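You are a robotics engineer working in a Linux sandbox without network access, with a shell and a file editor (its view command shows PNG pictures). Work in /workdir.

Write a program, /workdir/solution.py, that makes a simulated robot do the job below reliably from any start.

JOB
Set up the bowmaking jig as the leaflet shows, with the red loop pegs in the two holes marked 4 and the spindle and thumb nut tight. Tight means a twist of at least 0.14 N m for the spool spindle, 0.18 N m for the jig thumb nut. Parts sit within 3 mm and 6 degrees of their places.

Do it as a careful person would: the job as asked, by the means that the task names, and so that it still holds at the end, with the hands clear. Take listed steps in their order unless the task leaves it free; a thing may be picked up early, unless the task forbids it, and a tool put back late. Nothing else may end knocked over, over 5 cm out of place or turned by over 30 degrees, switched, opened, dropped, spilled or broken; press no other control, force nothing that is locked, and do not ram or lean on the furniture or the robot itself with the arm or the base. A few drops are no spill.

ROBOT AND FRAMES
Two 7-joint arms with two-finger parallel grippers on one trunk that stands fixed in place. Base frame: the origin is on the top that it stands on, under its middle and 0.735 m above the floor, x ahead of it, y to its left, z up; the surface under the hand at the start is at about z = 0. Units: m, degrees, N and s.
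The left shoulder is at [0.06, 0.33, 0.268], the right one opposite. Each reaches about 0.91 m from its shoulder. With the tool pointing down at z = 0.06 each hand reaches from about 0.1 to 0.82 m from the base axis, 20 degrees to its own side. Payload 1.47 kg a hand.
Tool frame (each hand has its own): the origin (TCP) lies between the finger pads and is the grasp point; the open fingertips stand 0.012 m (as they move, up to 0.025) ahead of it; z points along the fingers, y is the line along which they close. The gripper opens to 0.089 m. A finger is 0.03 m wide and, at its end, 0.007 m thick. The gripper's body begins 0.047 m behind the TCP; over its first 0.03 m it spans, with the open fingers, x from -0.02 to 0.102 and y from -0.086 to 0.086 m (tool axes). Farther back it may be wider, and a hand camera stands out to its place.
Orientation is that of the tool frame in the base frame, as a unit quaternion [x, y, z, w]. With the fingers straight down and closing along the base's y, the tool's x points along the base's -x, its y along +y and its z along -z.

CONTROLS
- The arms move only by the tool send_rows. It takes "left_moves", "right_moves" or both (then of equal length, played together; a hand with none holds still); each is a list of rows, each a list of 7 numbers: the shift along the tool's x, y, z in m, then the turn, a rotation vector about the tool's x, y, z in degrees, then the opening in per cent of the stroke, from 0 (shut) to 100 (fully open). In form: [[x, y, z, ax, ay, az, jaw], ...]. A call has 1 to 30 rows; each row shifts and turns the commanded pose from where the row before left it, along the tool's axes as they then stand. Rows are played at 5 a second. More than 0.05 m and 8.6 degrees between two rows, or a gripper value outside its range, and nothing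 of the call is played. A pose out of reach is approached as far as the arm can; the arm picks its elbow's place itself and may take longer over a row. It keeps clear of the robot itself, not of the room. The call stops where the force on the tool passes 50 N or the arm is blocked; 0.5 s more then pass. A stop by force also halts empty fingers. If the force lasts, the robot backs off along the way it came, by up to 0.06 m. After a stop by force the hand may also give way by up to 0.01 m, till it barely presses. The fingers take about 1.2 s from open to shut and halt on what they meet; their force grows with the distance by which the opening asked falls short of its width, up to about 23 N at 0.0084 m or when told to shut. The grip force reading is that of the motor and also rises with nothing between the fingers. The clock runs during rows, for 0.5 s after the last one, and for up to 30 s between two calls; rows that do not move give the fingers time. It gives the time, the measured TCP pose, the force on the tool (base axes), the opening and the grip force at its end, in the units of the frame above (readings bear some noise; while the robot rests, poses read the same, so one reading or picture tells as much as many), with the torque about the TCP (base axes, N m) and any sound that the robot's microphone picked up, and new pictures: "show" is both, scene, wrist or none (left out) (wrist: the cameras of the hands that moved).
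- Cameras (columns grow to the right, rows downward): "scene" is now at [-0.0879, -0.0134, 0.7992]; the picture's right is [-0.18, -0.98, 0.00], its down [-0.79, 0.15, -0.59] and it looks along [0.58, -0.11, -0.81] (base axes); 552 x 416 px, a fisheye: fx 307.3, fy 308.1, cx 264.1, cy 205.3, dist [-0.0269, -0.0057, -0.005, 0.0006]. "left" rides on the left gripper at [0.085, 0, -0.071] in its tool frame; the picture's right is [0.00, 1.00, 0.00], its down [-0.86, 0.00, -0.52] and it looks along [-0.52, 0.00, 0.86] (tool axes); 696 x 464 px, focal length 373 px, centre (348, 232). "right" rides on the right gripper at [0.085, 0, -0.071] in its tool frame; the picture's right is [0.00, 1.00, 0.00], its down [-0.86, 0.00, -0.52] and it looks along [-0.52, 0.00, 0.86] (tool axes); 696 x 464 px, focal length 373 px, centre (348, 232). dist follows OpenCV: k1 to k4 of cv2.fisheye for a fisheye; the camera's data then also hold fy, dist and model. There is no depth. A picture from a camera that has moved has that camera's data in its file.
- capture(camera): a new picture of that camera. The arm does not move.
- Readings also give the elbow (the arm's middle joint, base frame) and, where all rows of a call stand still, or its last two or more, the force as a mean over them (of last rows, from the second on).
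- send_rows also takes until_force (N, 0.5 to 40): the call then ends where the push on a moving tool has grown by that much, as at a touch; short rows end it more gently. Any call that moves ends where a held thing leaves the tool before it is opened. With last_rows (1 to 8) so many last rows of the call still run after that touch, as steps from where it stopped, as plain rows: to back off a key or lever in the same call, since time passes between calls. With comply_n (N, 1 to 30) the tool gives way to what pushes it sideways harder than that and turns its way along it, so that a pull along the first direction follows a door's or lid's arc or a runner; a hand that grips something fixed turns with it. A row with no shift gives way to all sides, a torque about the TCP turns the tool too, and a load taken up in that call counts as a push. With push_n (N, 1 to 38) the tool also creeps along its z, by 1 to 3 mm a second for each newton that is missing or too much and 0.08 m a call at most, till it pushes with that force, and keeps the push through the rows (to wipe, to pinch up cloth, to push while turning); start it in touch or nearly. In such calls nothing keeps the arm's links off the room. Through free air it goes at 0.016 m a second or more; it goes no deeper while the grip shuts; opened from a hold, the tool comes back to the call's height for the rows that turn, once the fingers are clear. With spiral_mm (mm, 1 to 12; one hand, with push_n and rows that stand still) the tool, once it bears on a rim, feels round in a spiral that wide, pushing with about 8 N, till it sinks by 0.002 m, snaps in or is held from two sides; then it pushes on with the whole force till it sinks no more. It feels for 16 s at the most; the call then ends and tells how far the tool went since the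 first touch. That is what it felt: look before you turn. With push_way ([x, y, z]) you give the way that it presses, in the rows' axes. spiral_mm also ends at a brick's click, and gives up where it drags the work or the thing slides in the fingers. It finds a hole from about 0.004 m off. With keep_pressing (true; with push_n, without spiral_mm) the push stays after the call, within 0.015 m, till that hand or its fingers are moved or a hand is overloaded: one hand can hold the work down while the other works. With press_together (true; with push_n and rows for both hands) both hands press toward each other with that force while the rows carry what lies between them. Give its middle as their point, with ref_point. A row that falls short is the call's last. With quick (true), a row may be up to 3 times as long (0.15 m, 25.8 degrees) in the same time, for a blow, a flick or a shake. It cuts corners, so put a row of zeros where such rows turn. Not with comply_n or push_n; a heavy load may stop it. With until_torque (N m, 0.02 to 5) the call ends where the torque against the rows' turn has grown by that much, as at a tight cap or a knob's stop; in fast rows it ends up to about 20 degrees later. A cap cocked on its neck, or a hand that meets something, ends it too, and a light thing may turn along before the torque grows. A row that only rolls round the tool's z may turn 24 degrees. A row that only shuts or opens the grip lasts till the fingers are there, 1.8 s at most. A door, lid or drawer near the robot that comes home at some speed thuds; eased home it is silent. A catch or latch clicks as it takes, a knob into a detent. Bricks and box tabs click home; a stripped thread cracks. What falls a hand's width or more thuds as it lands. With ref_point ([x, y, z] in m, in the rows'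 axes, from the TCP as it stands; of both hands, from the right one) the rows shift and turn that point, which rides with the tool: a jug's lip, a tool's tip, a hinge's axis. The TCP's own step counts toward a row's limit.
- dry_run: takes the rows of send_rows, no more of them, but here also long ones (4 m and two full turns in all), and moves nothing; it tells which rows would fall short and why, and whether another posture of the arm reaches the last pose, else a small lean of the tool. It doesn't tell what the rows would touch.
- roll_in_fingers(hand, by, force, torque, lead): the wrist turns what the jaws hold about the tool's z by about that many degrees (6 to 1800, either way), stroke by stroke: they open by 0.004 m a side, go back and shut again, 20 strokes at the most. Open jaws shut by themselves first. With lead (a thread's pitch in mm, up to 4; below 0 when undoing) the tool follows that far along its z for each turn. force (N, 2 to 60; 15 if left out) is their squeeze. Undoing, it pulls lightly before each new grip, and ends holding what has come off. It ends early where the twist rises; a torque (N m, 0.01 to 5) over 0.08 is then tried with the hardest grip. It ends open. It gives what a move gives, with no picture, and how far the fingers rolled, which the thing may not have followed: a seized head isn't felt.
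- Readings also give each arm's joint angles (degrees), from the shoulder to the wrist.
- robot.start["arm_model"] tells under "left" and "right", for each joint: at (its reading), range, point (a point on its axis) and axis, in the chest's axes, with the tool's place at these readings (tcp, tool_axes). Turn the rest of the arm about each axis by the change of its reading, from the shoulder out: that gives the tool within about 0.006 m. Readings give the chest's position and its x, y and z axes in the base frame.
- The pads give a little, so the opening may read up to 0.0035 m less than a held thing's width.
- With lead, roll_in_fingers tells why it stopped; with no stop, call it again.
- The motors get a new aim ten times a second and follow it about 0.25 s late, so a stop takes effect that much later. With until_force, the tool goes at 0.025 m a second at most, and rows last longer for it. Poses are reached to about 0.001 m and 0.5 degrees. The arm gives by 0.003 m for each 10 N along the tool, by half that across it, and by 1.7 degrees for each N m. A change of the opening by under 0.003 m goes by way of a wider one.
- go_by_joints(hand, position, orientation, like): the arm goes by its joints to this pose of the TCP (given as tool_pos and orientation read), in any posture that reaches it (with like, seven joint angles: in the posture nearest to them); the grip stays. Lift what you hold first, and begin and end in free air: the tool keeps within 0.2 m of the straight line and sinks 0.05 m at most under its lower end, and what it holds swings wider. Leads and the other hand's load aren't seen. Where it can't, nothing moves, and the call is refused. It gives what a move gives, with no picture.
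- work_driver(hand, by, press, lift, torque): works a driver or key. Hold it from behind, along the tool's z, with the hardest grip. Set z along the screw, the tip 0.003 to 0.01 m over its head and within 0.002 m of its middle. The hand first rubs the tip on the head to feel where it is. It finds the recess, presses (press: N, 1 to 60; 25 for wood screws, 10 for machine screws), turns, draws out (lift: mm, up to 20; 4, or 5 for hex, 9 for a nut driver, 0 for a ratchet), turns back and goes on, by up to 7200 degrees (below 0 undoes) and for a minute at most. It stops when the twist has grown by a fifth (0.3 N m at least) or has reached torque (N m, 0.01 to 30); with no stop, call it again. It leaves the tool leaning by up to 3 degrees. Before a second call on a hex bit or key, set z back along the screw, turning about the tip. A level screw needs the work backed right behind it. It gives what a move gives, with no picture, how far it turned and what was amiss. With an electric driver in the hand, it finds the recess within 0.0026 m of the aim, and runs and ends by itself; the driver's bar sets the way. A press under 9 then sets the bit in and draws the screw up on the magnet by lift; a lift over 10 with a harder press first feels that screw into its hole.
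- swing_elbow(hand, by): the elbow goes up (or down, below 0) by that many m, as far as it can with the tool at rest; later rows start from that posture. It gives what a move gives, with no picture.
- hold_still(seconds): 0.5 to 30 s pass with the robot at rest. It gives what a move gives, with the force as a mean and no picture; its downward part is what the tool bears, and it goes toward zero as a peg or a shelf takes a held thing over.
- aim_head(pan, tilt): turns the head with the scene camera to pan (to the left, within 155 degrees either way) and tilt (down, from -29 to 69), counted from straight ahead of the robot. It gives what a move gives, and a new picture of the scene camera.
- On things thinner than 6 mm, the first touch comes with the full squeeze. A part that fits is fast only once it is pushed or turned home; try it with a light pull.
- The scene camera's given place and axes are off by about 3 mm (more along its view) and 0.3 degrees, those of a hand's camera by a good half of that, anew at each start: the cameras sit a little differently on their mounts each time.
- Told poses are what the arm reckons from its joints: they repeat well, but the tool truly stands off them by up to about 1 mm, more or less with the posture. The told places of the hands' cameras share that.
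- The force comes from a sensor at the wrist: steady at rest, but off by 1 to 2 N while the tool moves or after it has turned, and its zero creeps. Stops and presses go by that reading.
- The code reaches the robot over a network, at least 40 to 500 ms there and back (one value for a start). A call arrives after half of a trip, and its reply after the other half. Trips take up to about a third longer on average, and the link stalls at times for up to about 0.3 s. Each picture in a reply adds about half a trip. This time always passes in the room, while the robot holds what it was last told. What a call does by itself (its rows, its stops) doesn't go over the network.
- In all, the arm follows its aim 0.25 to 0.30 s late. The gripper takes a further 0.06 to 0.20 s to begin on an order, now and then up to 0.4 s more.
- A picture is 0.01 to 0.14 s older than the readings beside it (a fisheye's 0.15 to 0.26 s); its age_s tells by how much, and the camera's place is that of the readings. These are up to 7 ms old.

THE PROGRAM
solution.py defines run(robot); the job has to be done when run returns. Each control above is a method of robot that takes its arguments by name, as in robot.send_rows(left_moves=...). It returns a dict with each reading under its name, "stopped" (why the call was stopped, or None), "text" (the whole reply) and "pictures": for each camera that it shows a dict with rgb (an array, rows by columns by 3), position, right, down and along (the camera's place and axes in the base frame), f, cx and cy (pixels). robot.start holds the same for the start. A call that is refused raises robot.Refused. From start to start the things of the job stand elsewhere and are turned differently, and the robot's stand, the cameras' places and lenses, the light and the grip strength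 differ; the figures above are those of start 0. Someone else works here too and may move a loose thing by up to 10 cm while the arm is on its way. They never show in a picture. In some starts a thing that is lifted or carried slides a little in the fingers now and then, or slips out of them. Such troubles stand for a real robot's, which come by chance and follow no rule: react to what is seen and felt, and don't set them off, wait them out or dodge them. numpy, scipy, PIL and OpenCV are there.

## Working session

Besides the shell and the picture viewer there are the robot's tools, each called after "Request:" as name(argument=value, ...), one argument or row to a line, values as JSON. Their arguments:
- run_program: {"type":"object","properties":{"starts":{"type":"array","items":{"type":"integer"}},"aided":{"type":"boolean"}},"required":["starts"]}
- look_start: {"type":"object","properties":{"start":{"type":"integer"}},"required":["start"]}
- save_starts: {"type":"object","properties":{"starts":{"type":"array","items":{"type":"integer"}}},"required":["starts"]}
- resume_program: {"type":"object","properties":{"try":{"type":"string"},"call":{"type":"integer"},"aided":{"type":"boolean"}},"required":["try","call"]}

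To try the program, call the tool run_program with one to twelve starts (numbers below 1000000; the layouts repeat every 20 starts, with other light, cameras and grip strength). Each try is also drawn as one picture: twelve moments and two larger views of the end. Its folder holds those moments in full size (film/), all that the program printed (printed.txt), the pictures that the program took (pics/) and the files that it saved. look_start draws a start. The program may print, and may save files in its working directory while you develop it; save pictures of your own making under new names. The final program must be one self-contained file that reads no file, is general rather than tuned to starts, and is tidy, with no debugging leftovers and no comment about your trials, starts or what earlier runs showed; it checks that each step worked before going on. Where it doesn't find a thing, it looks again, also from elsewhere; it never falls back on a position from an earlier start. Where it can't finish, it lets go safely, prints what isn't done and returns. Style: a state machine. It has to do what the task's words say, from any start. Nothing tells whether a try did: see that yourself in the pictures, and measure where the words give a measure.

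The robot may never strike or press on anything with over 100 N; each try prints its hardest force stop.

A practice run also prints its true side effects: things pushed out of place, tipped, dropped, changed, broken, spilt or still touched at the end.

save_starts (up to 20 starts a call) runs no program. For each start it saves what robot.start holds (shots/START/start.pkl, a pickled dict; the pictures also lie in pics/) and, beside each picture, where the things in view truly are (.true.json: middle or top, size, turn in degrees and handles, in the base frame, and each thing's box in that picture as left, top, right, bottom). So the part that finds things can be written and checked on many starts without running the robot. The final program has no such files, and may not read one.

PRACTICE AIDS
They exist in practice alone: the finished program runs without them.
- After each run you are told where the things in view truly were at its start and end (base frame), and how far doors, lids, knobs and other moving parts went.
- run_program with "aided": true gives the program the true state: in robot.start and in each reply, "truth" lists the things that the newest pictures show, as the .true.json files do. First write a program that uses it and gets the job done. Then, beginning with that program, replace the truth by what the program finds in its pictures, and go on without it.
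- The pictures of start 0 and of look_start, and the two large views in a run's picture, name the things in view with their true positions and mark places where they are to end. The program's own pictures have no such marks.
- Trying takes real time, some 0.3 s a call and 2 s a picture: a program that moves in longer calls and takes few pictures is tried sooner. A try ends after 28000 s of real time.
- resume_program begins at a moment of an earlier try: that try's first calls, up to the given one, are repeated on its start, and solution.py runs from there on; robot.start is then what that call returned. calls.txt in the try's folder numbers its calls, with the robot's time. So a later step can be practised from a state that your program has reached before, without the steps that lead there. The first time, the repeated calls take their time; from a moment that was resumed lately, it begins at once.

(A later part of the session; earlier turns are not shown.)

```bash
cd /workdir && cat dev/build.sh && wc -l dev/s*.py dev/dbg.py && cat dev/s1_geom.py dev/s2_things.py
```

```text
#!/bin/bash
# build.sh [final]
cd /workdir
cat dev/s1_geom.py dev/s2_things.py dev/s3_vision.py dev/s4_arm.py dev/s5_task.py > solution.py
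[ "$1" = final ] || cat dev/dbg.py $1 >> solution.py
python3 -m py_compile solution.py
  117 dev/s1_geom.py
  138 dev/s2_things.py
  341 dev/s3_vision.py
  286 dev/s4_arm.py
  493 dev/s5_task.py
   63 dev/dbg.py
 1438 total
"""Set up the bowmaking jig: two dowels, two loop pegs, spindle, spool, washer and thumb nut.

All things are found with the hand cameras. Poses are 4 x 4 matrices in the base frame; units are m, degrees and N.
"""

from dataclasses import dataclass
from enum import Enum, auto
from functools import lru_cache
from itertools import combinations, product

import cv2
import numpy as np
from scipy import ndimage, optimize
from scipy.spatial.transform import Rotation

# ---------------------------------------------------------------- geometry

UP = np.array([0.0, 0.0, 1.0])


def unit(v):
    return v / np.maximum(np.linalg.norm(v, axis=-1, keepdims=True), 1e-12)


def wrap(degrees):
    return (degrees + 180.0) % 360.0 - 180.0


def heading(v):
    return np.degrees(np.arctan2(v[1], v[0]))


def direction(degrees):
    return np.array([np.cos(np.radians(degrees)), np.sin(np.radians(degrees)), 0.0])


def angle_between(a, b):
    return np.degrees(np.arctan2(np.linalg.norm(np.cross(a, b)), np.dot(a, b)))


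def turn(rotation_vector):
    return Rotation.from_rotvec(rotation_vector, degrees=True).as_matrix()


def swing(a, b):
    """The shortest rotation that takes direction a to direction b."""
    return turn(unit(np.cross(a, b)) * angle_between(a, b))


def frame(position, rotation=np.eye(3)):
    pose = np.eye(4)
    pose[:3, :3], pose[:3, 3] = rotation, position
    return pose


def from_step(step):
    """The pose made by a shift and a rotation vector."""
    return frame(step[:3], turn(step[3:]))


def step_between(a, b):
    """The shift and the rotation vector, in a's axes, that lead from pose a to pose b."""
    apart = np.linalg.inv(a) @ b
    return np.concatenate([apart[:3, 3], Rotation.from_matrix(apart[:3, :3]).as_rotvec(degrees=True)])


def distance(a, b):
    return np.linalg.norm(a[:3, 3] - b[:3, 3])


def tilt(pose):
    return angle_between(pose[:3, 2], UP)


def shifted(pose, by):
    return frame(pose[:3, 3] + by, pose[:3, :3])


def at_least(pose, z):
    return shifted(pose, UP * max(0.0, z - pose[2, 3]))


def to_outer(pose, points):
    return points @ pose[:3, :3].T + pose[:3, 3]


def to_inner(pose, points):
    return (points - pose[:3, 3]) @ pose[:3, :3]


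def tool_rotation(yaw, lean=0.0):
    """Fingers down with the camera on the side `yaw`; a positive lean raises the camera."""
    return turn(UP * yaw) @ np.diag([1.0, -1.0, -1.0]) @ turn([0, lean, 0])


def tool_yaw(pose):
    return heading(swing(pose[:3, 2], -UP) @ pose[:3, 0])


def within(points, area, margin=0.0):
    """Whether points lie in an area (x from, x to, y from, y to)."""
    x, y = points[..., 0], points[..., 1]
    return (x > area[0] - margin) & (x < area[1] + margin) & (y > area[2] - margin) & (y < area[3] + margin)


def grid(area, step, z=0.0):
    x, y = np.meshgrid(np.arange(area[0], area[1], step), np.arange(area[2], area[3], step), indexing="ij")
    return np.dstack([x, y, np.full_like(x, z)])


def circle(centre, radius, spacing=0.0015):
    """Points and tangents of a circle about the z direction."""
    angles = np.linspace(0, 2 * np.pi, max(16, int(2 * np.pi * radius / spacing)), endpoint=False)
    cos, sin = np.cos(angles), np.sin(angles)
    return centre + radius * np.column_stack([cos, sin, 0 * cos]), np.column_stack([-sin, cos, 0 * cos])


# ---------------------------------------------------------------- the kit


@dataclass(frozen=True)
class Part:
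    """A round part. Its frame has the origin at its foot and z along its axis."""

    name: str
    barrels: tuple  # (from, to, radius) of the cylinders that make up its shape
    coloured: int  # so many of the first barrels have the colour below
    colour: tuple  # ranges of warmth, tint and lightness, measured against the board's wood
    grip: float  # the height at which it is gripped
    width: float  # its width there
    bore: float = 0.0  # the radius of its through hole
    sunk: float = 0.0  # how deep it stands in its holder
    lying: float = 90.0  # its tilt when it lies on its side
    reversible: bool = True

    @property
    def length(self):
        return max(top for _, top, _ in self.barrels)

    @property
    def radius(self):
        return max(radius for _, _, radius in self.barrels)

    def middle(self, pose):
        return to_outer(pose, UP * self.length / 2)

    def placed(self, middle, rotation):
        return frame(middle - rotation[:, 2] * self.length / 2, rotation)

    def reversed(self, pose):
        return pose @ from_step([0, 0, self.length, 0, 180, 0])

    def lowest(self, pose):
        rise, sideways = pose[2, 2], np.hypot(pose[0, 2], pose[1, 2])
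        return pose[2, 3] + min(z * rise - radius * sideways for *ends, radius in self.barrels for z in ends)

    def rims(self, pose, start=0.0):
        """For each barrel, points round its two ends; what lies below `start` is left out."""
        return [to_outer(pose, np.vstack([circle(UP * max(z, start), radius, 0.005)[0] for z in ends]))
                for *ends, radius in self.barrels]


DOWEL = Part("dowel", ((0.001, 0.119, 0.005), (0.0, 0.12, 0.004)),
             1, ((-0.17, 0.35), (0.03, 0.2), (-9, -0.25)), grip=0.088, width=0.01, sunk=0.018)
PEG = Part("loop peg", ((0.016, 0.064, 0.008), (0.016, 0.066, 0.0062), (0.0015, 0.016, 0.004), (0.0, 0.016, 0.0028)),
           2, ((0.0, 9), (0.35, 9), (-9, 9)), grip=0.044, width=0.016, sunk=0.016, reversible=False)
SPINDLE = Part("spindle", ((0.0005, 0.0135, 0.0156), (0.0, 0.063, 0.006), (0.0, 0.075, 0.003)),
               2, ((-0.6, -0.11), (-0.06, 0.11), (-9, -0.2)), grip=0.042, width=0.012, lying=101.5, reversible=False)
SPOOL = Part("spool", ((0.0, 0.002, 0.028), (0.04, 0.042, 0.028), (0.0, 0.042, 0.0265)),
             3, ((-0.5, 0.15), (-9, -0.29), (-9, 9)), grip=0.026, width=0.056, bore=0.0065)
WASHER = Part("washer", ((0.0, 0.009, 0.0168),),
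              1, ((-0.5, -0.095), (-0.08, 0.06), (-0.5, 9)), grip=0.0045, width=0.0335, bore=0.0066)
NUT = Part("thumb nut", ((0.0, 0.012, 0.0127),),
           1, ((0.24, 9), (-0.6, -0.11), (-9, 9)), grip=0.006, width=0.0255, bore=0.0036)

# The jig's frame has its origin on the jig's top at the zero mark; the numerals lie toward -x.
INCH = 0.0254
BOARD_TOP, HOLDER_TOP, JIG_TOP = 0.009, 0.03, 0.036
JIG_HOLES = np.array([[side * 0.009, 0.0, 0.00525] for side in (1, -1)]
                     + [[0.0, mark * INCH, 0.00425] for mark in (-5, -4, -3, -2, 2, 3, 4, 5)])  # x, y, radius
STUD = (0.0, -0.185)
THREAD_PITCH_MM = 1.0
NUMERALS_AREA = (-0.041, -0.029, -0.135, 0.135)
JIG_AREA = (-0.048, 0.048, -0.23, 0.15)
HOLDER_AREA = (-0.016, 0.016, -0.03, 0.03)  # round each of its holes
BOARD_AREA = (-0.22, 0.355, -0.48, 0.40)
LEAFLET_AREA = (0.155, 0.355, -0.255, 0.175)
LEAFLET_SLOPE = 1.4


@dataclass(frozen=True)
class Step:
    """One step of the leaflet. Heights are those of the part's foot over the jig's top."""

    name: str
    part: Part
    spot: tuple  # on the jig
    entry: float  # where the part would stop if it missed its hole
    seat: float  # where it ends
    thread: float = 0.0  # the way down to the seat that is screwed
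    twist: float = 0.0  # what counts as tight, in N m

    def pose(self, jig, height=None):
        return frame(to_outer(jig, np.array([*self.spot, self.seat if height is None else height])))


STEPS = (
    Step("first dowel in its centre hole", DOWEL, (-0.009, 0.0), 0.0, -0.018),
    Step("second dowel in its centre hole", DOWEL, (0.009, 0.0), 0.0, -0.018),
    Step("first loop peg in a hole marked 4", PEG, (0.0, -4 * INCH), 0.0, -0.016),
    Step("second loop peg in a hole marked 4", PEG, (0.0, 4 * INCH), 0.0, -0.016),
    Step("spindle tight on the stud", SPINDLE, STUD, 0.009, 0.0, thread=0.006, twist=0.14),
    Step("spool on the spindle", SPOOL, STUD, 0.075, 0.014),
    Step("washer on the spool", WASHER, STUD, 0.075, 0.056),
    Step("thumb nut tight on the spindle", NUT, STUD, 0.075, 0.065, thread=0.006, twist=0.18),
)

# ---------------------------------------------------------------- the hand, in its tool frame

STROKE = 0.089
CAMERA = frame([0.085, 0.0, -0.071], turn([0, -31.3, 0]) @ turn([0, 0, 90]))
HAND_BLOCKS = (  # x, y and z ranges of the links, the camera, the body and the wrist
    ((-0.02, 0.02), (-0.075, 0.075), (-0.077, -0.046)),
    ((0.02, 0.102), (-0.05, 0.05), (-0.12, -0.047)),
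    ((-0.04, 0.04), (-0.06, 0.06), (-0.16, -0.077)),
    ((-0.05, 0.05), (-0.05, 0.05), (-0.26, -0.16)),
)


def fingertip(opening):
    """How far the fingertips stand ahead of the TCP; they swing on a parallel linkage."""
    return np.sqrt(0.055 ** 2 - ((opening - 0.018) / 2) ** 2) - 0.03


def finger_blocks(opening):
    """The x, y and z ranges of the blocks that make up both fingers."""
    inner, tip = opening / 2, fingertip(opening)
    pieces = ((0.015, 0.008, 0.0, 0.02), (0.015, 0.013, 0.02, 0.045), (0.018, 0.03, 0.045, 0.065))
    return [((-half, half), sorted([side * inner, side * (inner + thick)]), (tip - far, tip - near))
            for side in (1, -1) for half, thick, near, far in pieces]


def surface(block, step):
    axes = [np.linspace(low, high, int((high - low) / step) + 2) for low, high in block]
    points = np.array(np.meshgrid(*axes)).reshape(3, -1).T
    return points[((points == points.min(0)) | (points == points.max(0))).any(1)]


@lru_cache(maxsize=None)
def hand_points(*openings):
    """Points all over the hand, with the fingers at each of these openings."""
    fingers = [surface(block, 0.005) for opening in openings for block in finger_blocks(opening)]
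    return np.vstack(fingers + [surface(block, 0.009) for block in HAND_BLOCKS])
```

```bash
cd /workdir && cat dev/s3_vision.py
```

```text
# ---------------------------------------------------------------- pictures

TONES = np.array([[0.59, 0.31, -0.79], [0.83, -1.38, 0.55], [0.33, 0.34, 0.33]])  # from log RGB
TONE_SOFTNESS = np.float32([0.1, 0.05, 0.4])
WOOD_RGB = (155.0, 130.0, 98.0)


def sample(image, pixels):
    rows = np.clip(pixels, -9, 9999).astype(np.float32).reshape(-1, pixels.shape[-2] if pixels.ndim > 2 else 1, 2)
    return cv2.remap(image, rows, None, cv2.INTER_LINEAR).reshape(pixels.shape[:-1] + image.shape[2:])


def crop(image, corner, shape):
    shift = np.float32([[1, 0, -corner[0]], [0, 1, -corner[1]]])
    return cv2.warpAffine(image, shift, tuple(map(int, shape[::-1])), flags=cv2.INTER_NEAREST)


class Picture:
    """One view of a hand's camera. `mount` corrects the camera's told place."""

    def __init__(self, data, mount, opening):
        self.rgb = cv2.GaussianBlur(data["rgb"].astype(np.float32), (0, 0), 0.7)
        self.told = frame(data["position"], np.column_stack([data["right"], data["down"], data["along"]]))
        self.mount = mount
        self.focal, self.centre = data["f"], np.array([data["cx"], data["cy"]]) - 0.5
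        self.tones = self.leaflet = None
        self.likenesses = {}
        clear = np.ones(self.rgb.shape[:2], np.float32)
        for block in finger_blocks(opening):
            corners = to_outer(self.told @ np.linalg.inv(CAMERA), np.array(list(product(*block))))
            cv2.fillConvexPoly(clear, cv2.convexHull(np.int32(self.project(corners))), 0)
        self.clear = cv2.erode(clear, np.ones((7, 7), np.uint8))

    @property
    def camera(self):
        return self.told @ self.mount

    @property
    def eye(self):
        return self.camera[:3, 3]

    def project(self, points):
        seen = to_inner(self.camera, points)
        return self.centre + self.focal * seen[..., :2] / np.maximum(seen[..., 2:], 1e-3)

    def on_level(self, pixels, z):
        """The points at height z that these pixels show."""
        rays = np.insert((pixels - self.centre) / self.focal, 2, 1.0, axis=-1) @ self.camera[:3, :3].T
        return self.eye + rays * (z - self.eye[2]) / np.minimum(rays[..., 2:], -1e-3)

    def shows(self, points):
        return sample(self.clear, self.project(points)) > 0.99

    def lightness(self, points):
        return np.log(sample(self.rgb[..., 0], self.project(points)) + 12)

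    def balance(self, board):
        """Measure the colours against the board's wood, and mask out the leaflet with its drawn parts."""
        tones = np.log(self.rgb + 6) @ TONES.T
        bare = grid(BOARD_AREA, 0.01, BOARD_TOP - JIG_TOP)
        bare = to_outer(board, bare[~within(bare, LEAFLET_AREA, 0.01) & ~within(bare, JIG_AREA, 0.01)])
        bare = bare[self.shows(bare)]
        wood = np.median(sample(tones, self.project(bare)), axis=0) if len(bare) > 30 else TONES @ np.log(WOOD_RGB)
        self.tones = np.float32(tones - wood)
        pixels = np.dstack(np.meshgrid(*map(np.arange, self.clear.shape[::-1])))
        eye, ground = to_inner(board, self.eye), to_inner(board, self.on_level(pixels, BOARD_TOP))
        eye_gap, ground_gap = (p[..., 2] + JIG_TOP - leaflet_height(p) for p in (eye, ground))
        share = eye_gap / np.maximum(eye_gap - ground_gap, 1e-6)
        self.leaflet = (share < 1) & within(eye + share[..., None] * (ground - eye), LEAFLET_AREA)

    def likeness(self, part):
        """For each pixel, how well it has the part's colour, from 0 to 1."""
        if part not in self.likenesses:
            low, high = np.float32(part.colour).T
            margins = np.minimum(self.tones - low, high - self.tones) / TONE_SOFTNESS
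            self.likenesses[part] = np.clip(0.5 + margins, 0, 1).prod(2) * self.clear * ~self.leaflet
        return self.likenesses[part]


def leaflet_height(points):
    return BOARD_TOP + LEAFLET_SLOPE * (points[..., 0] - LEAFLET_AREA[0])


# ---------------------------------------------------------------- fitting outlines to edges


def nearest_edges(picture, points, tangents, reach):
    """For outline points: how many pixels off an edge lies, how clear it is (NaN if hidden), and pixels per m."""
    pixels = picture.project(points)
    along = unit(picture.project(points + 1e-4 * tangents) - pixels)
    normals = np.column_stack([along[:, 1], -along[:, 0]])
    offsets = np.arange(-int(4 * reach) - 2, int(4 * reach) + 3) / 2
    lines = pixels[:, None] + normals[:, None] * offsets[:, None]
    colours = sample(picture.rgb, lines) + 12
    change = np.gradient(colours, 0.5, axis=1)
    shading = (change * unit(colours)).sum(2, keepdims=True) * unit(colours)
    strength = np.linalg.norm(shading + 3 * (change - shading), axis=2)
    level = ndimage.uniform_filter1d(colours.mean(2), 9, axis=1)
    peaks = (strength >= np.roll(strength, 1, 1)) & (strength > np.roll(strength, -1, 1))
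    peaks[:, [0, -1]] = False
    merit = peaks * strength / (strength + 0.15 * level) * np.exp(-0.5 * (offsets / reach) ** 2)
    best, row = np.clip(merit.argmax(1), 1, len(offsets) - 2), np.arange(len(points))
    before, here, after = (strength[row, best + k] for k in (-1, 0, 1))
    misses = offsets[best] + 0.25 * np.clip((after - before) / np.maximum(2 * here - before - after, 1e-6), -1, 1)
    clarity = np.where(sample(picture.clear, lines).min(1) > 0.99, merit[row, best], np.nan)
    seen = to_inner(picture.camera, points)
    slopes = np.column_stack([normals, -(normals * seen[:, :2]).sum(1) / seen[:, 2]]) * picture.focal / seen[:, 2:]
    return misses, clarity, slopes @ picture.camera[:3, :3].T


def fit_outline(pictures, pose, outline, spread, reach, mount_spread=np.zeros(6)):
    """Move `pose` till its outline lies on the pictures' edges; returns it and how well it does, from 0 to 1.

    `spread` is how far it may be off along and about its own axes, `reach` how many pixels to search.
    With `mount_spread`, the pictures' common camera mount is corrected as well.
    """
    spreads = np.concatenate([spread, mount_spread])
    state, start, mount = np.zeros(12), pose, pictures[0].mount
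    for width in [*np.geomspace(reach, 1.0, 10), 1.0, 1.0, 1.0]:
        measured = []
        for picture in pictures:
            points, tangents = outline(pose, picture.eye)
            misses, clarity, slopes = nearest_edges(picture, points, tangents, width)
            of_pose = np.array([slopes, np.radians(np.cross(points - pose[:3, 3], slopes))]) @ start[:3, :3]
            of_mount = np.array([slopes, np.radians(np.cross(points - picture.eye, slopes))]) @ picture.camera[:3, :3]
            measured.append((misses, clarity, np.hstack([*of_pose, *-of_mount]) * spreads))
        misses, clarity, slopes = map(np.concatenate, zip(*measured))
        if np.isfinite(clarity).sum() < 12:
            return start, 0.0
        step = np.zeros(12)
        for _ in range(4):
            weights = np.nan_to_num(clarity) / (width * (1 + (2 * (misses - slopes @ step) / width) ** 2)) ** 2
            step = np.linalg.solve(slopes.T * weights @ slopes + np.eye(12), slopes.T * weights @ misses - state)
        state += step
        pose = start @ from_step((state * spreads)[:6])
        if mount_spread.any():
            for picture in pictures:
                picture.mount = mount @ from_step((state * spreads)[6:])
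    return pose, float(np.nanmean(clarity))


# ---------------------------------------------------------------- seeing the jig


def dark_spots(picture):
    """Places at the height of the jig's top that look like its holes."""
    points = picture.on_level(picture.centre, JIG_TOP) + grid((-0.36, 0.36, -0.36, 0.36), 0.0015)
    light = picture.lightness(points)
    ring = cv2.circle(np.zeros((13, 13), np.uint8), (6, 6), 5, 1)
    depth = ndimage.percentile_filter(light, 25, footprint=ring) - cv2.GaussianBlur(light, (0, 0), 1.3)
    depth = cv2.GaussianBlur(depth * picture.shows(points), (0, 0), 0.8)
    return points[(depth > 0.3) & (depth == ndimage.maximum_filter(depth, 7))]


def find_jig(pictures):
    """The jig's frame from its pattern of holes and the side on which its numerals stand, or None."""
    def matches(picture):
        spots = dark_spots(picture)
        for (a, b), apart in product(combinations(spots, 2), (4 * INCH, 6 * INCH)):
            if abs(np.linalg.norm(b - a) - apart) < 0.004:
                jig = frame((a + b) / 2, turn(UP * (heading(b - a) - 90)))
                gaps = np.linalg.norm(to_outer(jig, JIG_HOLES * [1, 1, 0])[:, None] - spots, axis=2).min(1)
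                yield np.sum(np.maximum(0, 1 - (gaps / 0.005) ** 2)), picture, jig

    def lettering(pose):
        points = to_outer(pose, grid(NUMERALS_AREA, 0.001))
        light = view.lightness(points)
        steps = np.abs(light[:, 2:] - light[:, :-2])[view.shows(points)[:, 1:-1]]
        return np.minimum(steps, 0.3).mean() if steps.size else 0.0

    count, view, found = max((m for p in pictures for m in matches(p)), key=lambda m: m[0], default=(0, None, None))
    return max((found, found @ from_step([0, 0, 0, 0, 0, 180])), key=lettering) if count > 4.7 else None


def fit_jig(pictures, jig, covered, spread, reach, mount_spread=np.zeros(6)):
    """Fit the rims of the jig's holes, but for those at the spots `covered`."""
    rims = [circle([x, y, 0.0], radius) for x, y, radius in JIG_HOLES if (x, y) not in covered]
    points, tangents = map(np.vstack, zip(*rims))
    return fit_outline(pictures, jig, lambda pose, eye: (to_outer(pose, points), tangents @ pose[:3, :3].T),
                       spread, reach, mount_spread)


# ---------------------------------------------------------------- seeing parts


def buried(part, pose):
    """How much of the foot end of an upright dowel or peg is hidden in a hole."""
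    hidden = part.sunk + 0.002
    return hidden if part.sunk and tilt(pose) < 15 and pose[2, 3] < HOLDER_TOP - 0.002 else 0.0


def pierced(part, points, rays):
    """Whether lines through these points, in the part's frame, pass through the part."""
    hit = np.zeros(len(points), bool)
    closest = -(points[:, :2] * rays[:, :2]).sum(1) / ((rays[:, :2] ** 2).sum(1) + 1e-12)
    for low, high, radius in part.barrels:
        ends = (np.array([[low], [high]]) - points[:, 2]) / (rays[:, 2] + 1e-12)
        way = np.clip(closest, ends.min(0), ends.max(0))
        hit |= np.linalg.norm(points[:, :2] + way[:, None] * rays[:, :2], axis=1) < radius
    return hit


def part_outline(part, pose, eye, hidden):
    """Points and tangents of the part's silhouette and, for a ring, of the face that it shows."""
    eye, pieces = to_inner(pose, eye), []
    for low, high, radius in part.barrels:
        aside = np.degrees(np.arccos(min(1.0, radius / (np.hypot(*eye[:2]) + 1e-9))))
        heights = np.arange(low + 0.001, high, 0.002)[:, None] * UP
        pieces += [(heights + radius * direction(heading(eye) + side * aside), 0 * heights + UP) for side in (1, -1)]
        pieces += [circle(UP * z, radius) for z in (low, high)]
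    points, tangents = map(np.vstack, zip(*pieces))
    rays = unit(points - eye)
    across = 0.00015 * unit(np.cross(tangents, rays))
    shown = (pierced(part, points + across, rays) != pierced(part, points - across, rays)) & (points[:, 2] >= hidden)
    face = []
    if part.bore and not 0 < eye[2] < part.length:
        z = part.length * (eye[2] > 0)
        face = [circle(UP * z, part.radius), circle(UP * z, part.bore, 0.001)]
        shown &= points[:, 2] != z
    points, tangents = map(np.vstack, zip((points[shown], tangents[shown]), *face))
    return to_outer(pose, points), tangents @ pose[:3, :3].T


def silhouette(part, pose, picture):
    """The top left pixel of a window round the part, and in it masks of its colour and of its surroundings."""
    rims = [np.clip(picture.project(rim), -300, 1000) for rim in part.rims(pose, buried(part, pose))[:part.coloured]]
    corner = np.int32(np.vstack(rims).min(0)) - 8
    mask = np.zeros(np.int32(np.vstack(rims).max(0) - corner + 9)[::-1], np.uint8)
    for rim in rims:
        cv2.fillConvexPoly(mask, cv2.convexHull(np.int32((rim - corner) * 16)), 1, shift=4)
    away = cv2.distanceTransform(1 - mask, cv2.DIST_L2, 3)
    return corner, np.float32(cv2.erode(mask, np.ones((3, 3)))), np.float32((away > 1.5) & (away < 7))


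def colour_match(part, pose, pictures):
    """How much more the part's colour shows inside its silhouette than round it, in the pictures that show it."""
    scores = []
    for picture in pictures:
        corner, inside, around = silhouette(part, pose, picture)
        clear, like = (crop(image, corner, inside.shape) for image in (picture.clear, picture.likeness(part)))
        if (inside * clear).sum() > 0.6 * inside.sum() + 5:
            scores.append(np.average(like, weights=inside * clear) - np.average(like, weights=around * clear + 1e-9))
    return max(0.0, np.mean(scores)) if scores else 0.0


def fit_part(part, pose, pictures, spread, reach=0.003):
    """Fit the part's outline, turning it about its middle; returns its pose and how clear its edges are."""
    to_foot, hidden = frame(-UP * part.length / 2), buried(part, pose)
    scale = max(picture.focal / np.linalg.norm(picture.eye - part.middle(pose)) for picture in pictures)
    middle, clarity = fit_outline(pictures, frame(part.middle(pose), pose[:3, :3]),
                                  lambda at, eye: part_outline(part, at @ to_foot, eye, hidden),
                                  spread, np.clip(reach * scale, 3, 12))
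    return middle @ to_foot, clarity


def best_fit(part, poses, pictures, spread, reach=0.003):
    """Fit the part from each of these poses; returns the result that edges and colour bear out best."""
    fits = [fit_part(part, pose, pictures, spread, reach) for pose in poses]
    return max(((pose, clarity * colour_match(part, pose, pictures) ** 0.5) for pose, clarity in fits),
               key=lambda fit: fit[1])


def resting_attitudes(part):
    """Rotations in which the part may rest, upright first, each with the height of its middle."""
    yield np.eye(3), (HOLDER_TOP - part.sunk if part.sunk else BOARD_TOP) + part.length / 2
    for yaw in range(0, 180 if part.reversible else 360, 30 if part.bore else 10):
        rotation = turn(UP * yaw) @ turn([0, part.lying, 0])
        yield rotation, BOARD_TOP - part.lowest(part.placed(np.zeros(3), rotation))


def best_shift(part, pose, picture, reach):
    """Slide the part at its height to where its silhouette best covers its colour; returns the score and the pose."""
    corner, inside, around = silhouette(part, pose, picture)
    scene = crop(picture.likeness(part), corner - reach, np.add(inside.shape, 2 * reach))
    scores = cv2.matchTemplate(scene, inside / (inside.sum() + 1) - around / (around.sum() + 1), cv2.TM_CCORR)
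    _, score, _, shift = cv2.minMaxLoc(scores)
    middle = part.middle(pose)
    return score, part.placed(picture.on_level(picture.project(middle) + shift - reach, middle[2]), pose[:3, :3])


def guesses(part, picture, region):
    """Rough poses of the part at the patches of its colour in one picture."""
    scale = picture.focal / np.linalg.norm(picture.on_level(picture.centre, BOARD_TOP) - picture.eye)
    like, size = picture.likeness(part), max(2.0, part.radius * scale)
    patches = cv2.GaussianBlur(like, (0, 0), size / 2) - 0.8 * cv2.blur(like, (int(6 * size),) * 2)
    reach = int(max(size, part.length * scale / 2))
    peaks = np.argwhere((patches > 0.12) & (patches == ndimage.maximum_filter(patches, reach)))
    pixels = [peak[::-1] for peak in sorted(peaks, key=lambda peak: -patches[tuple(peak)])]
    for pixel in [pixel for pixel in pixels if region(picture.on_level(pixel, HOLDER_TOP + part.length / 3))
                  or region(picture.on_level(pixel, BOARD_TOP))][:10]:
        poses = [part.placed(picture.on_level(pixel, z), rotation) for rotation, z in resting_attitudes(part)]
        upright, *lying = [best_shift(part, pose, picture, reach) for pose in poses]
        for _, pose in (upright, max(lying, key=lambda shift: shift[0])):
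            score, pose = best_shift(part, pose, picture, 10)
            if score > 0.2:
                yield pose


def agree_on_height(part, pose, picture, pictures):
    """Move a guess along its line of sight to where the other pictures show the part too."""
    middle = part.middle(pose)
    lifts = np.arange(-0.012, 0.036, 0.003) if sum(p.shows(middle) for p in pictures) > 1 else [0.0]
    poses = [part.placed(picture.on_level(picture.project(middle), middle[2] + z), pose[:3, :3]) for z in lifts]
    scores = [colour_match(part, pose, pictures) - 2 * abs(z) for pose, z in zip(poses, lifts)]
    return max(scores), poses[np.argmax(scores)]


def refine(part, pose, pictures):
    """Settle a guess: try it tilted or slid along its axis too, and level it if it nearly stands or lies flat."""
    free = [0.004, 0.004, 0.004, 10, 10, 0]
    if part.bore:
        starts = [part.placed(part.middle(pose), turn(35 * direction(yaw))) for yaw in range(0, 360, 60)]
    else:
        pose, _ = fit_part(part, pose, pictures, free)
        starts = [pose @ frame(UP * slide) for slide in (-0.018, -0.009, 0.009, 0.018) if not buried(part, pose)]
    pose, quality = best_fit(part, [pose, *starts], pictures, free)
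    if part.reversible and tilt(pose) > 90:
        pose = part.reversed(pose)
    for rest in (0.0, part.lying):
        if abs(tilt(pose) - rest) < 7:
            level = part.placed(part.middle(pose), turn(UP * heading(pose[:3, 2])) @ turn([0, rest, 0]))
            level, fit = best_fit(part, [level], pictures, [0.002, 0.002, 0.002, 2 if rest else 0, 0, 0])
            if fit > 0.85 * quality:
                return level, fit
    return pose, quality


def find_parts(part, pictures, region, count):
    """Up to `count` places in the region where the pictures show such a part, as (pose, quality), the best first."""
    rough = [agree_on_height(part, pose, picture, pictures)
             for picture in pictures for pose in guesses(part, picture, region)]
    rough = [pose for score, pose in sorted(rough, key=lambda r: -r[0]) if score > 0.15 and region(part.middle(pose))]
    fits = [best_fit(part, [pose], pictures, [0.004, 0.004, 0.004, 10, 10, 0]) for pose in rough[:4 + 4 * count]]
    found = []
    for pose, _ in sorted(fits, key=lambda fit: -fit[1]):
        apart = all(np.linalg.norm(part.middle(pose) - part.middle(other)) > 0.014 for other, _ in found)
        if apart and len(found) < count:
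            found.append(refine(part, pose, pictures))
    return sorted(found, key=lambda fit: -fit[1])
```

```bash
cd /workdir && cat dev/s4_arm.py
```

```text
# ---------------------------------------------------------------- free space

TABLE_AREA = (-0.3, 0.9, -0.95, 0.8)
CELL = 0.001
TALL = 0.6
ARM_BASES = np.array([[0.06, 0.33], [0.06, -0.33]])
ARM_BASE_RADIUS = 0.066
TRUNK_AREA = (-0.3, 0.1, -0.04, 0.04)


def cells(points):
    return np.int32((points[..., :2] - [TABLE_AREA[0], TABLE_AREA[2]]) / CELL + 0.5)


class Relief:
    """The height of whatever stands at each spot of the table."""

    def __init__(self, heights, margin=0.0):
        self.heights = cv2.dilate(heights, np.ones((2 * round(margin / CELL) + 1,) * 2, np.uint8))

    def at(self, points):
        index = np.clip(cells(points), 0, np.array(self.heights.shape) - 1)
        return self.heights[index[..., 0], index[..., 1]]

    def gap(self, pose, points):
        """How far these points of a frame stay above everything."""
        points = to_outer(pose, points)
        return (points[:, 2] - self.at(points)).min()


class Bench:
    """What is known of the table: the board, the jig, the holders and the parts."""

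    def __init__(self, jig):
        self.board = self.jig = jig
        self.holder_holes = []
        self.loose = {step.part: [] for step in STEPS}
        self.done = []
        spots = grid(TABLE_AREA, CELL)
        local = to_inner(jig, spots)
        robot = within(spots, TRUNK_AREA)
        for base in ARM_BASES:
            robot |= np.linalg.norm(spots[..., :2] - base, axis=2) < ARM_BASE_RADIUS
        beside = np.maximum(BOARD_AREA[2] - local[..., 1], local[..., 1] - BOARD_AREA[3])
        self.ground = np.float32(np.select(
            [robot | (local[..., 0] > BOARD_AREA[1]) | (local[..., 1] > BOARD_AREA[3] + 0.22),
             within(local, LEAFLET_AREA, 0.005), within(local, BOARD_AREA), beside > 0.07],
            [TALL, leaflet_height(local) + 0.015, BOARD_TOP, 0.08], 0.0))

    def relief(self, margin, parts=True, without=None):
        blocks = [(to_outer(self.jig, np.array(list(product(JIG_AREA[:2], JIG_AREA[2:], [0.0])))))]
        for x, y in self.holder_holes:
            corners = np.array(list(product(HOLDER_AREA[:2], HOLDER_AREA[2:], [0.0])))
            blocks.append(to_outer(frame([x, y, HOLDER_TOP], self.board[:3, :3]), corners))
        if parts:
            things = [(step.part, step.pose(self.jig)) for step in self.done]
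            things += [(part, pose) for part, poses in self.loose.items() for pose in poses if pose is not without]
            blocks += [rim for part, pose in things for rim in part.rims(pose)]
        heights = self.ground.copy()
        for block in sorted(blocks, key=lambda block: block[:, 2].max()):
            cv2.fillConvexPoly(heights, cv2.convexHull(cells(block)[:, ::-1].copy()), float(block[:, 2].max()))
        return Relief(np.maximum(heights, self.ground), margin)

    def missing(self, part):
        return sum(step.part is part and step not in self.done for step in STEPS)

    def search(self, part, pictures, near=None):
        """Poses in which the pictures show such a part that is not yet on the jig, the best first."""
        fixed = self.relief(0.0, parts=False)
        seats = [part.middle(step.pose(self.jig)) for step in self.done if step.part is part]

        def region(point):
            return (fixed.at(point) < min(JIG_TOP + 0.001, point[2] + 0.002) and point[0] > -0.05
                    and all(np.linalg.norm(point - seat) > 0.011 for seat in seats)
                    and (near is None or np.linalg.norm((point - near)[:2]) < 0.16))

        found = find_parts(part, pictures, region, self.missing(part) + 1)
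        return [pose for pose, quality in found
                if quality > 0.27 and region(part.middle(pose)) and part.lowest(pose) > -0.008]

    def note(self, part, poses):
        """Take in new sightings; older ones stay as far as such parts are still unaccounted for."""
        older = [old for old in self.loose[part] if all(distance(old, pose) > 0.02 for pose in poses)]
        self.loose[part] = (poses + older)[:self.missing(part)]
        for pose in self.loose[part]:
            new = all(np.linalg.norm(pose[:2, 3] - hole) > 0.015 for hole in self.holder_holes)
            if new and buried(part, pose) and not within(to_inner(self.jig, pose[:3, 3]), JIG_AREA):
                self.holder_holes.append(pose[:2, 3])

    def forget(self, part, pose):
        self.loose[part] = [other for other in self.loose[part] if other is not pose]

    def free_spots(self):
        """Places on the board with room all round."""
        roomy = self.relief(0.06)
        spots = to_outer(self.board, grid(BOARD_AREA, 0.02, BOARD_TOP - JIG_TOP))
        return spots[(roomy.at(spots) < BOARD_TOP + 0.001) & within(to_inner(self.board, spots), BOARD_AREA, -0.06)]


# ---------------------------------------------------------------- the arms

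FLIGHT_HEIGHT = 0.22  # clears the dowels even where a move by joints sags
LEFT_ELBOW_LIMIT = 0.44  # keeps the left arm off the wall beside the table
JOINT_MARGINS = np.array([15, 25, 0, 2, 30, 10, 20])


class Trouble(Exception):
    """Something did not go as planned."""


class Arm:
    """One arm with its gripper and camera."""

    def __init__(self, robot, side):
        self.robot, self.side, self.sign = robot, side, 1 if side == "left" else -1
        self.reply = robot.start
        model = robot.start["arm_model"][side]
        self.pivots = np.array(model["point"]) + robot.start["chest position"]
        self.axes = unit(np.array(model["axis"]))
        self.model_angles, self.model_pose = np.array(model["at"]), self.pose
        self.limits = np.array(model["range"]).T + [JOINT_MARGINS, -JOINT_MARGINS]
        self.opening = STROKE  # as last ordered
        self.mount = np.eye(4)  # the correction of the camera's told place
        self.jig = None  # the jig's frame by this arm's own reckoning
        self.load = self.held = None  # the part in the fingers and its pose in the tool frame

    def read(self, name):
        return np.array(self.reply[f"{self.side}_{name}"], float)

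    @property
    def pose(self):
        return frame(self.read("tool_pos"), Rotation.from_quat(self.read("orientation")).as_matrix())

    @property
    def width(self):
        return float(self.read("gripper_width"))

    def polar(self, pose):
        """A tool pose as bearing and distance from the shoulder, height, and twist against the bearing."""
        away = pose[:3, 3] - self.pivots[0]
        return np.array([heading(away), np.hypot(*away[:2]), pose[2, 3], wrap(tool_yaw(pose) - heading(away))])

    def effort(self, pose):
        """How awkward a tool pose is for this arm."""
        _, reach, _, twist = self.polar(pose)
        return 40 * abs(reach - 0.4) + (twist / 70) ** 2

    def posture(self, goal):
        """Joint angles that reach the goal with the elbow up and clear of the wall, or None."""
        def motions(free):
            turns = turn(self.axes * (np.insert(free, 2, 0.0) - self.model_angles)[:, None])
            chain = [np.eye(4)]
            for pivot, rotation in zip(self.pivots, turns):
                chain.append(chain[-1] @ frame(pivot - rotation @ pivot, rotation))
            return chain

        def miss(free):
            return step_between(goal, motions(free)[-1] @ self.model_pose) * [300, 300, 300, 1, 1, 1]

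        bearing, _, _, twist = self.polar(goal)
        limits = np.delete(self.limits, 2, axis=1)
        guess = np.clip([-self.sign * bearing, -10, 130, 0, 65, self.sign * twist], *limits)
        solved = optimize.least_squares(miss, guess, bounds=limits, x_scale=30, max_nfev=25, gtol=1e-3)
        elbow = to_outer(motions(solved.x)[3], self.pivots[3])
        return np.insert(solved.x, 2, 0.0) if solved.cost < 0.02 and elbow[1] < LEFT_ELBOW_LIMIT else None

    def can_reach(self, *poses):
        return all(self.posture(pose) is not None for pose in poses)

    def rows(self, path, stride, degrees=8.0):
        rows, last = [], self.pose
        for goal in path:
            step = step_between(last, goal)
            count = int(max(np.linalg.norm(step[:3]) / stride, np.linalg.norm(step[3:]) / degrees)) + 1
            poses = [last @ from_step(step * i / count) for i in range(count + 1)]
            rows += [step_between(a, b).tolist() for a, b in zip(poses, poses[1:])]
            last = goal
        return [[*row, 100 * self.opening / STROKE] for row in rows]

    def send(self, rows, **options):
        """Play rows; tells whether they ended at a touch that was asked for."""
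        for first in range(0, len(rows), 30):
            self.reply = self.robot.send_rows(**{f"{self.side}_moves": rows[first:first + 30]}, **options)
            stopped = self.reply["stopped"]
            if self.load and (self.width < self.load.width - 0.005 or "left the tool" in (stopped or "")):
                self.load = self.held = None
                raise Trouble("the part slipped out of the fingers")
            if stopped and "as was asked" not in stopped:
                raise Trouble(stopped)
            if stopped:
                return True
        return False

    def move(self, *path, stride=0.04, **options):
        touched = self.send(self.rows([*path, path[-1]], stride), **options)
        if not touched and distance(self.pose, path[-1]) > 0.005:
            raise Trouble(f"the {self.side} arm fell short")
        return touched

    def feel_to(self, goal, stride=0.004, force=4.0):
        """Go straight and slowly; tells whether something was touched on the way."""
        return self.move(goal, stride=stride, until_force=force)

    def settle(self, goal):
        """Work off the small error with which a move ends."""
        for _ in range(4):
            error = step_between(self.pose, goal)
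            if np.linalg.norm(error[:3]) < 0.0003:
                return
            self.move(self.pose @ from_step(0.6 * error))

    def set_opening(self, opening):
        self.opening = float(np.clip(opening, 0.0, STROKE))
        self.send(self.rows([self.pose], 1.0))

    def let_go(self):
        self.load = self.held = None
        self.set_opening(self.width + 0.012)

    def rehearse(self, *path):
        reply = self.robot.dry_run(**{f"{self.side}_moves": self.rows(path, 2.0, 170.0)})
        if "fall short" in reply["text"]:
            raise Trouble(reply["text"])

    def route(self, goal, height):
        """Poses from above here to above the goal, curving round the shoulder without winding up the wrist."""
        start, goal = at_least(self.pose, height), at_least(goal, height)
        a, b = self.polar(start), self.polar(goal)
        wrist = self.sign * self.read("joint angles")[6]
        a[3] = wrist + wrap(a[3] - wrist)
        count = int(max(distance(start, goal) / 0.022, abs(b[3] - a[3] + b[0] - a[0]) / 7,
                        angle_between(start[:3, 2], goal[:3, 2]) / 7)) + 2
        path = []
        for share in np.linspace(0, 1, count):
            bearing, reach, z, twist = a + share * (b - a)
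            fingers = start[:3, 2] + share * (goal[:3, 2] - start[:3, 2])
            position = self.pivots[0] * [1, 1, 0] + reach * direction(bearing) + z * UP
            path.append(frame(position, swing(-UP, fingers) @ tool_rotation(bearing + twist)))
        return path

    def travel(self, goal, relief):
        """Go up, across and down to the goal, as low as clears everything."""
        points = hand_points(round(self.width, 3))
        if self.load:
            points = np.vstack([points, *self.load.rims(self.held)])
        for height in np.arange(0.05, 0.35, 0.01):
            path = self.route(goal, height)
            if all(relief.gap(pose, points) > 0.012 for pose in path):
                break
        else:
            raise Trouble("no way across is clear")
        self.rehearse(*path[:-1:len(path) // 12 + 1], path[-1], goal)
        if distance(self.pose, path[0]) > 0.001:
            self.move(path[0])
        self.move(*path[1:])
        if distance(path[-1], goal) > 0.001 and self.feel_to(goal, stride=0.01):
            raise Trouble("something is in the way")

    def fly(self, goal):
        """Take the empty hand to a high goal by the joints, which also brings the elbow back up."""
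        if self.pose[2, 3] < FLIGHT_HEIGHT - 0.01:
            self.move(at_least(self.pose, FLIGHT_HEIGHT))
        angles = self.posture(goal)
        if angles is None:
            raise Trouble(f"the {self.side} arm has no posture for this pose")
        orientation = Rotation.from_matrix(goal[:3, :3]).as_quat()
        self.reply = self.robot.go_by_joints(hand=self.side, position=goal[:3, 3].tolist(),
                                             orientation=orientation.tolist(), like=angles.tolist())
        if self.reply["stopped"]:
            raise Trouble(self.reply["stopped"])

    def park(self):
        goal = frame([0.42, 0.37, 0.32], tool_rotation(0)) if self.side == "left" else \
            frame([0.2, -0.68, 0.32], tool_rotation(-70))
        if distance(self.pose, goal) > 0.01:
            self.fly(goal)

    def look(self, board=None):
        """A picture taken at rest; with the board's frame, its colours are measured too."""
        self.reply = self.robot.hold_still(seconds=0.5)
        picture = Picture(self.robot.capture(camera=self.side)["pictures"][self.side], self.mount, self.width)
        if board is not None:
            picture.balance(board)
        return picture
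```

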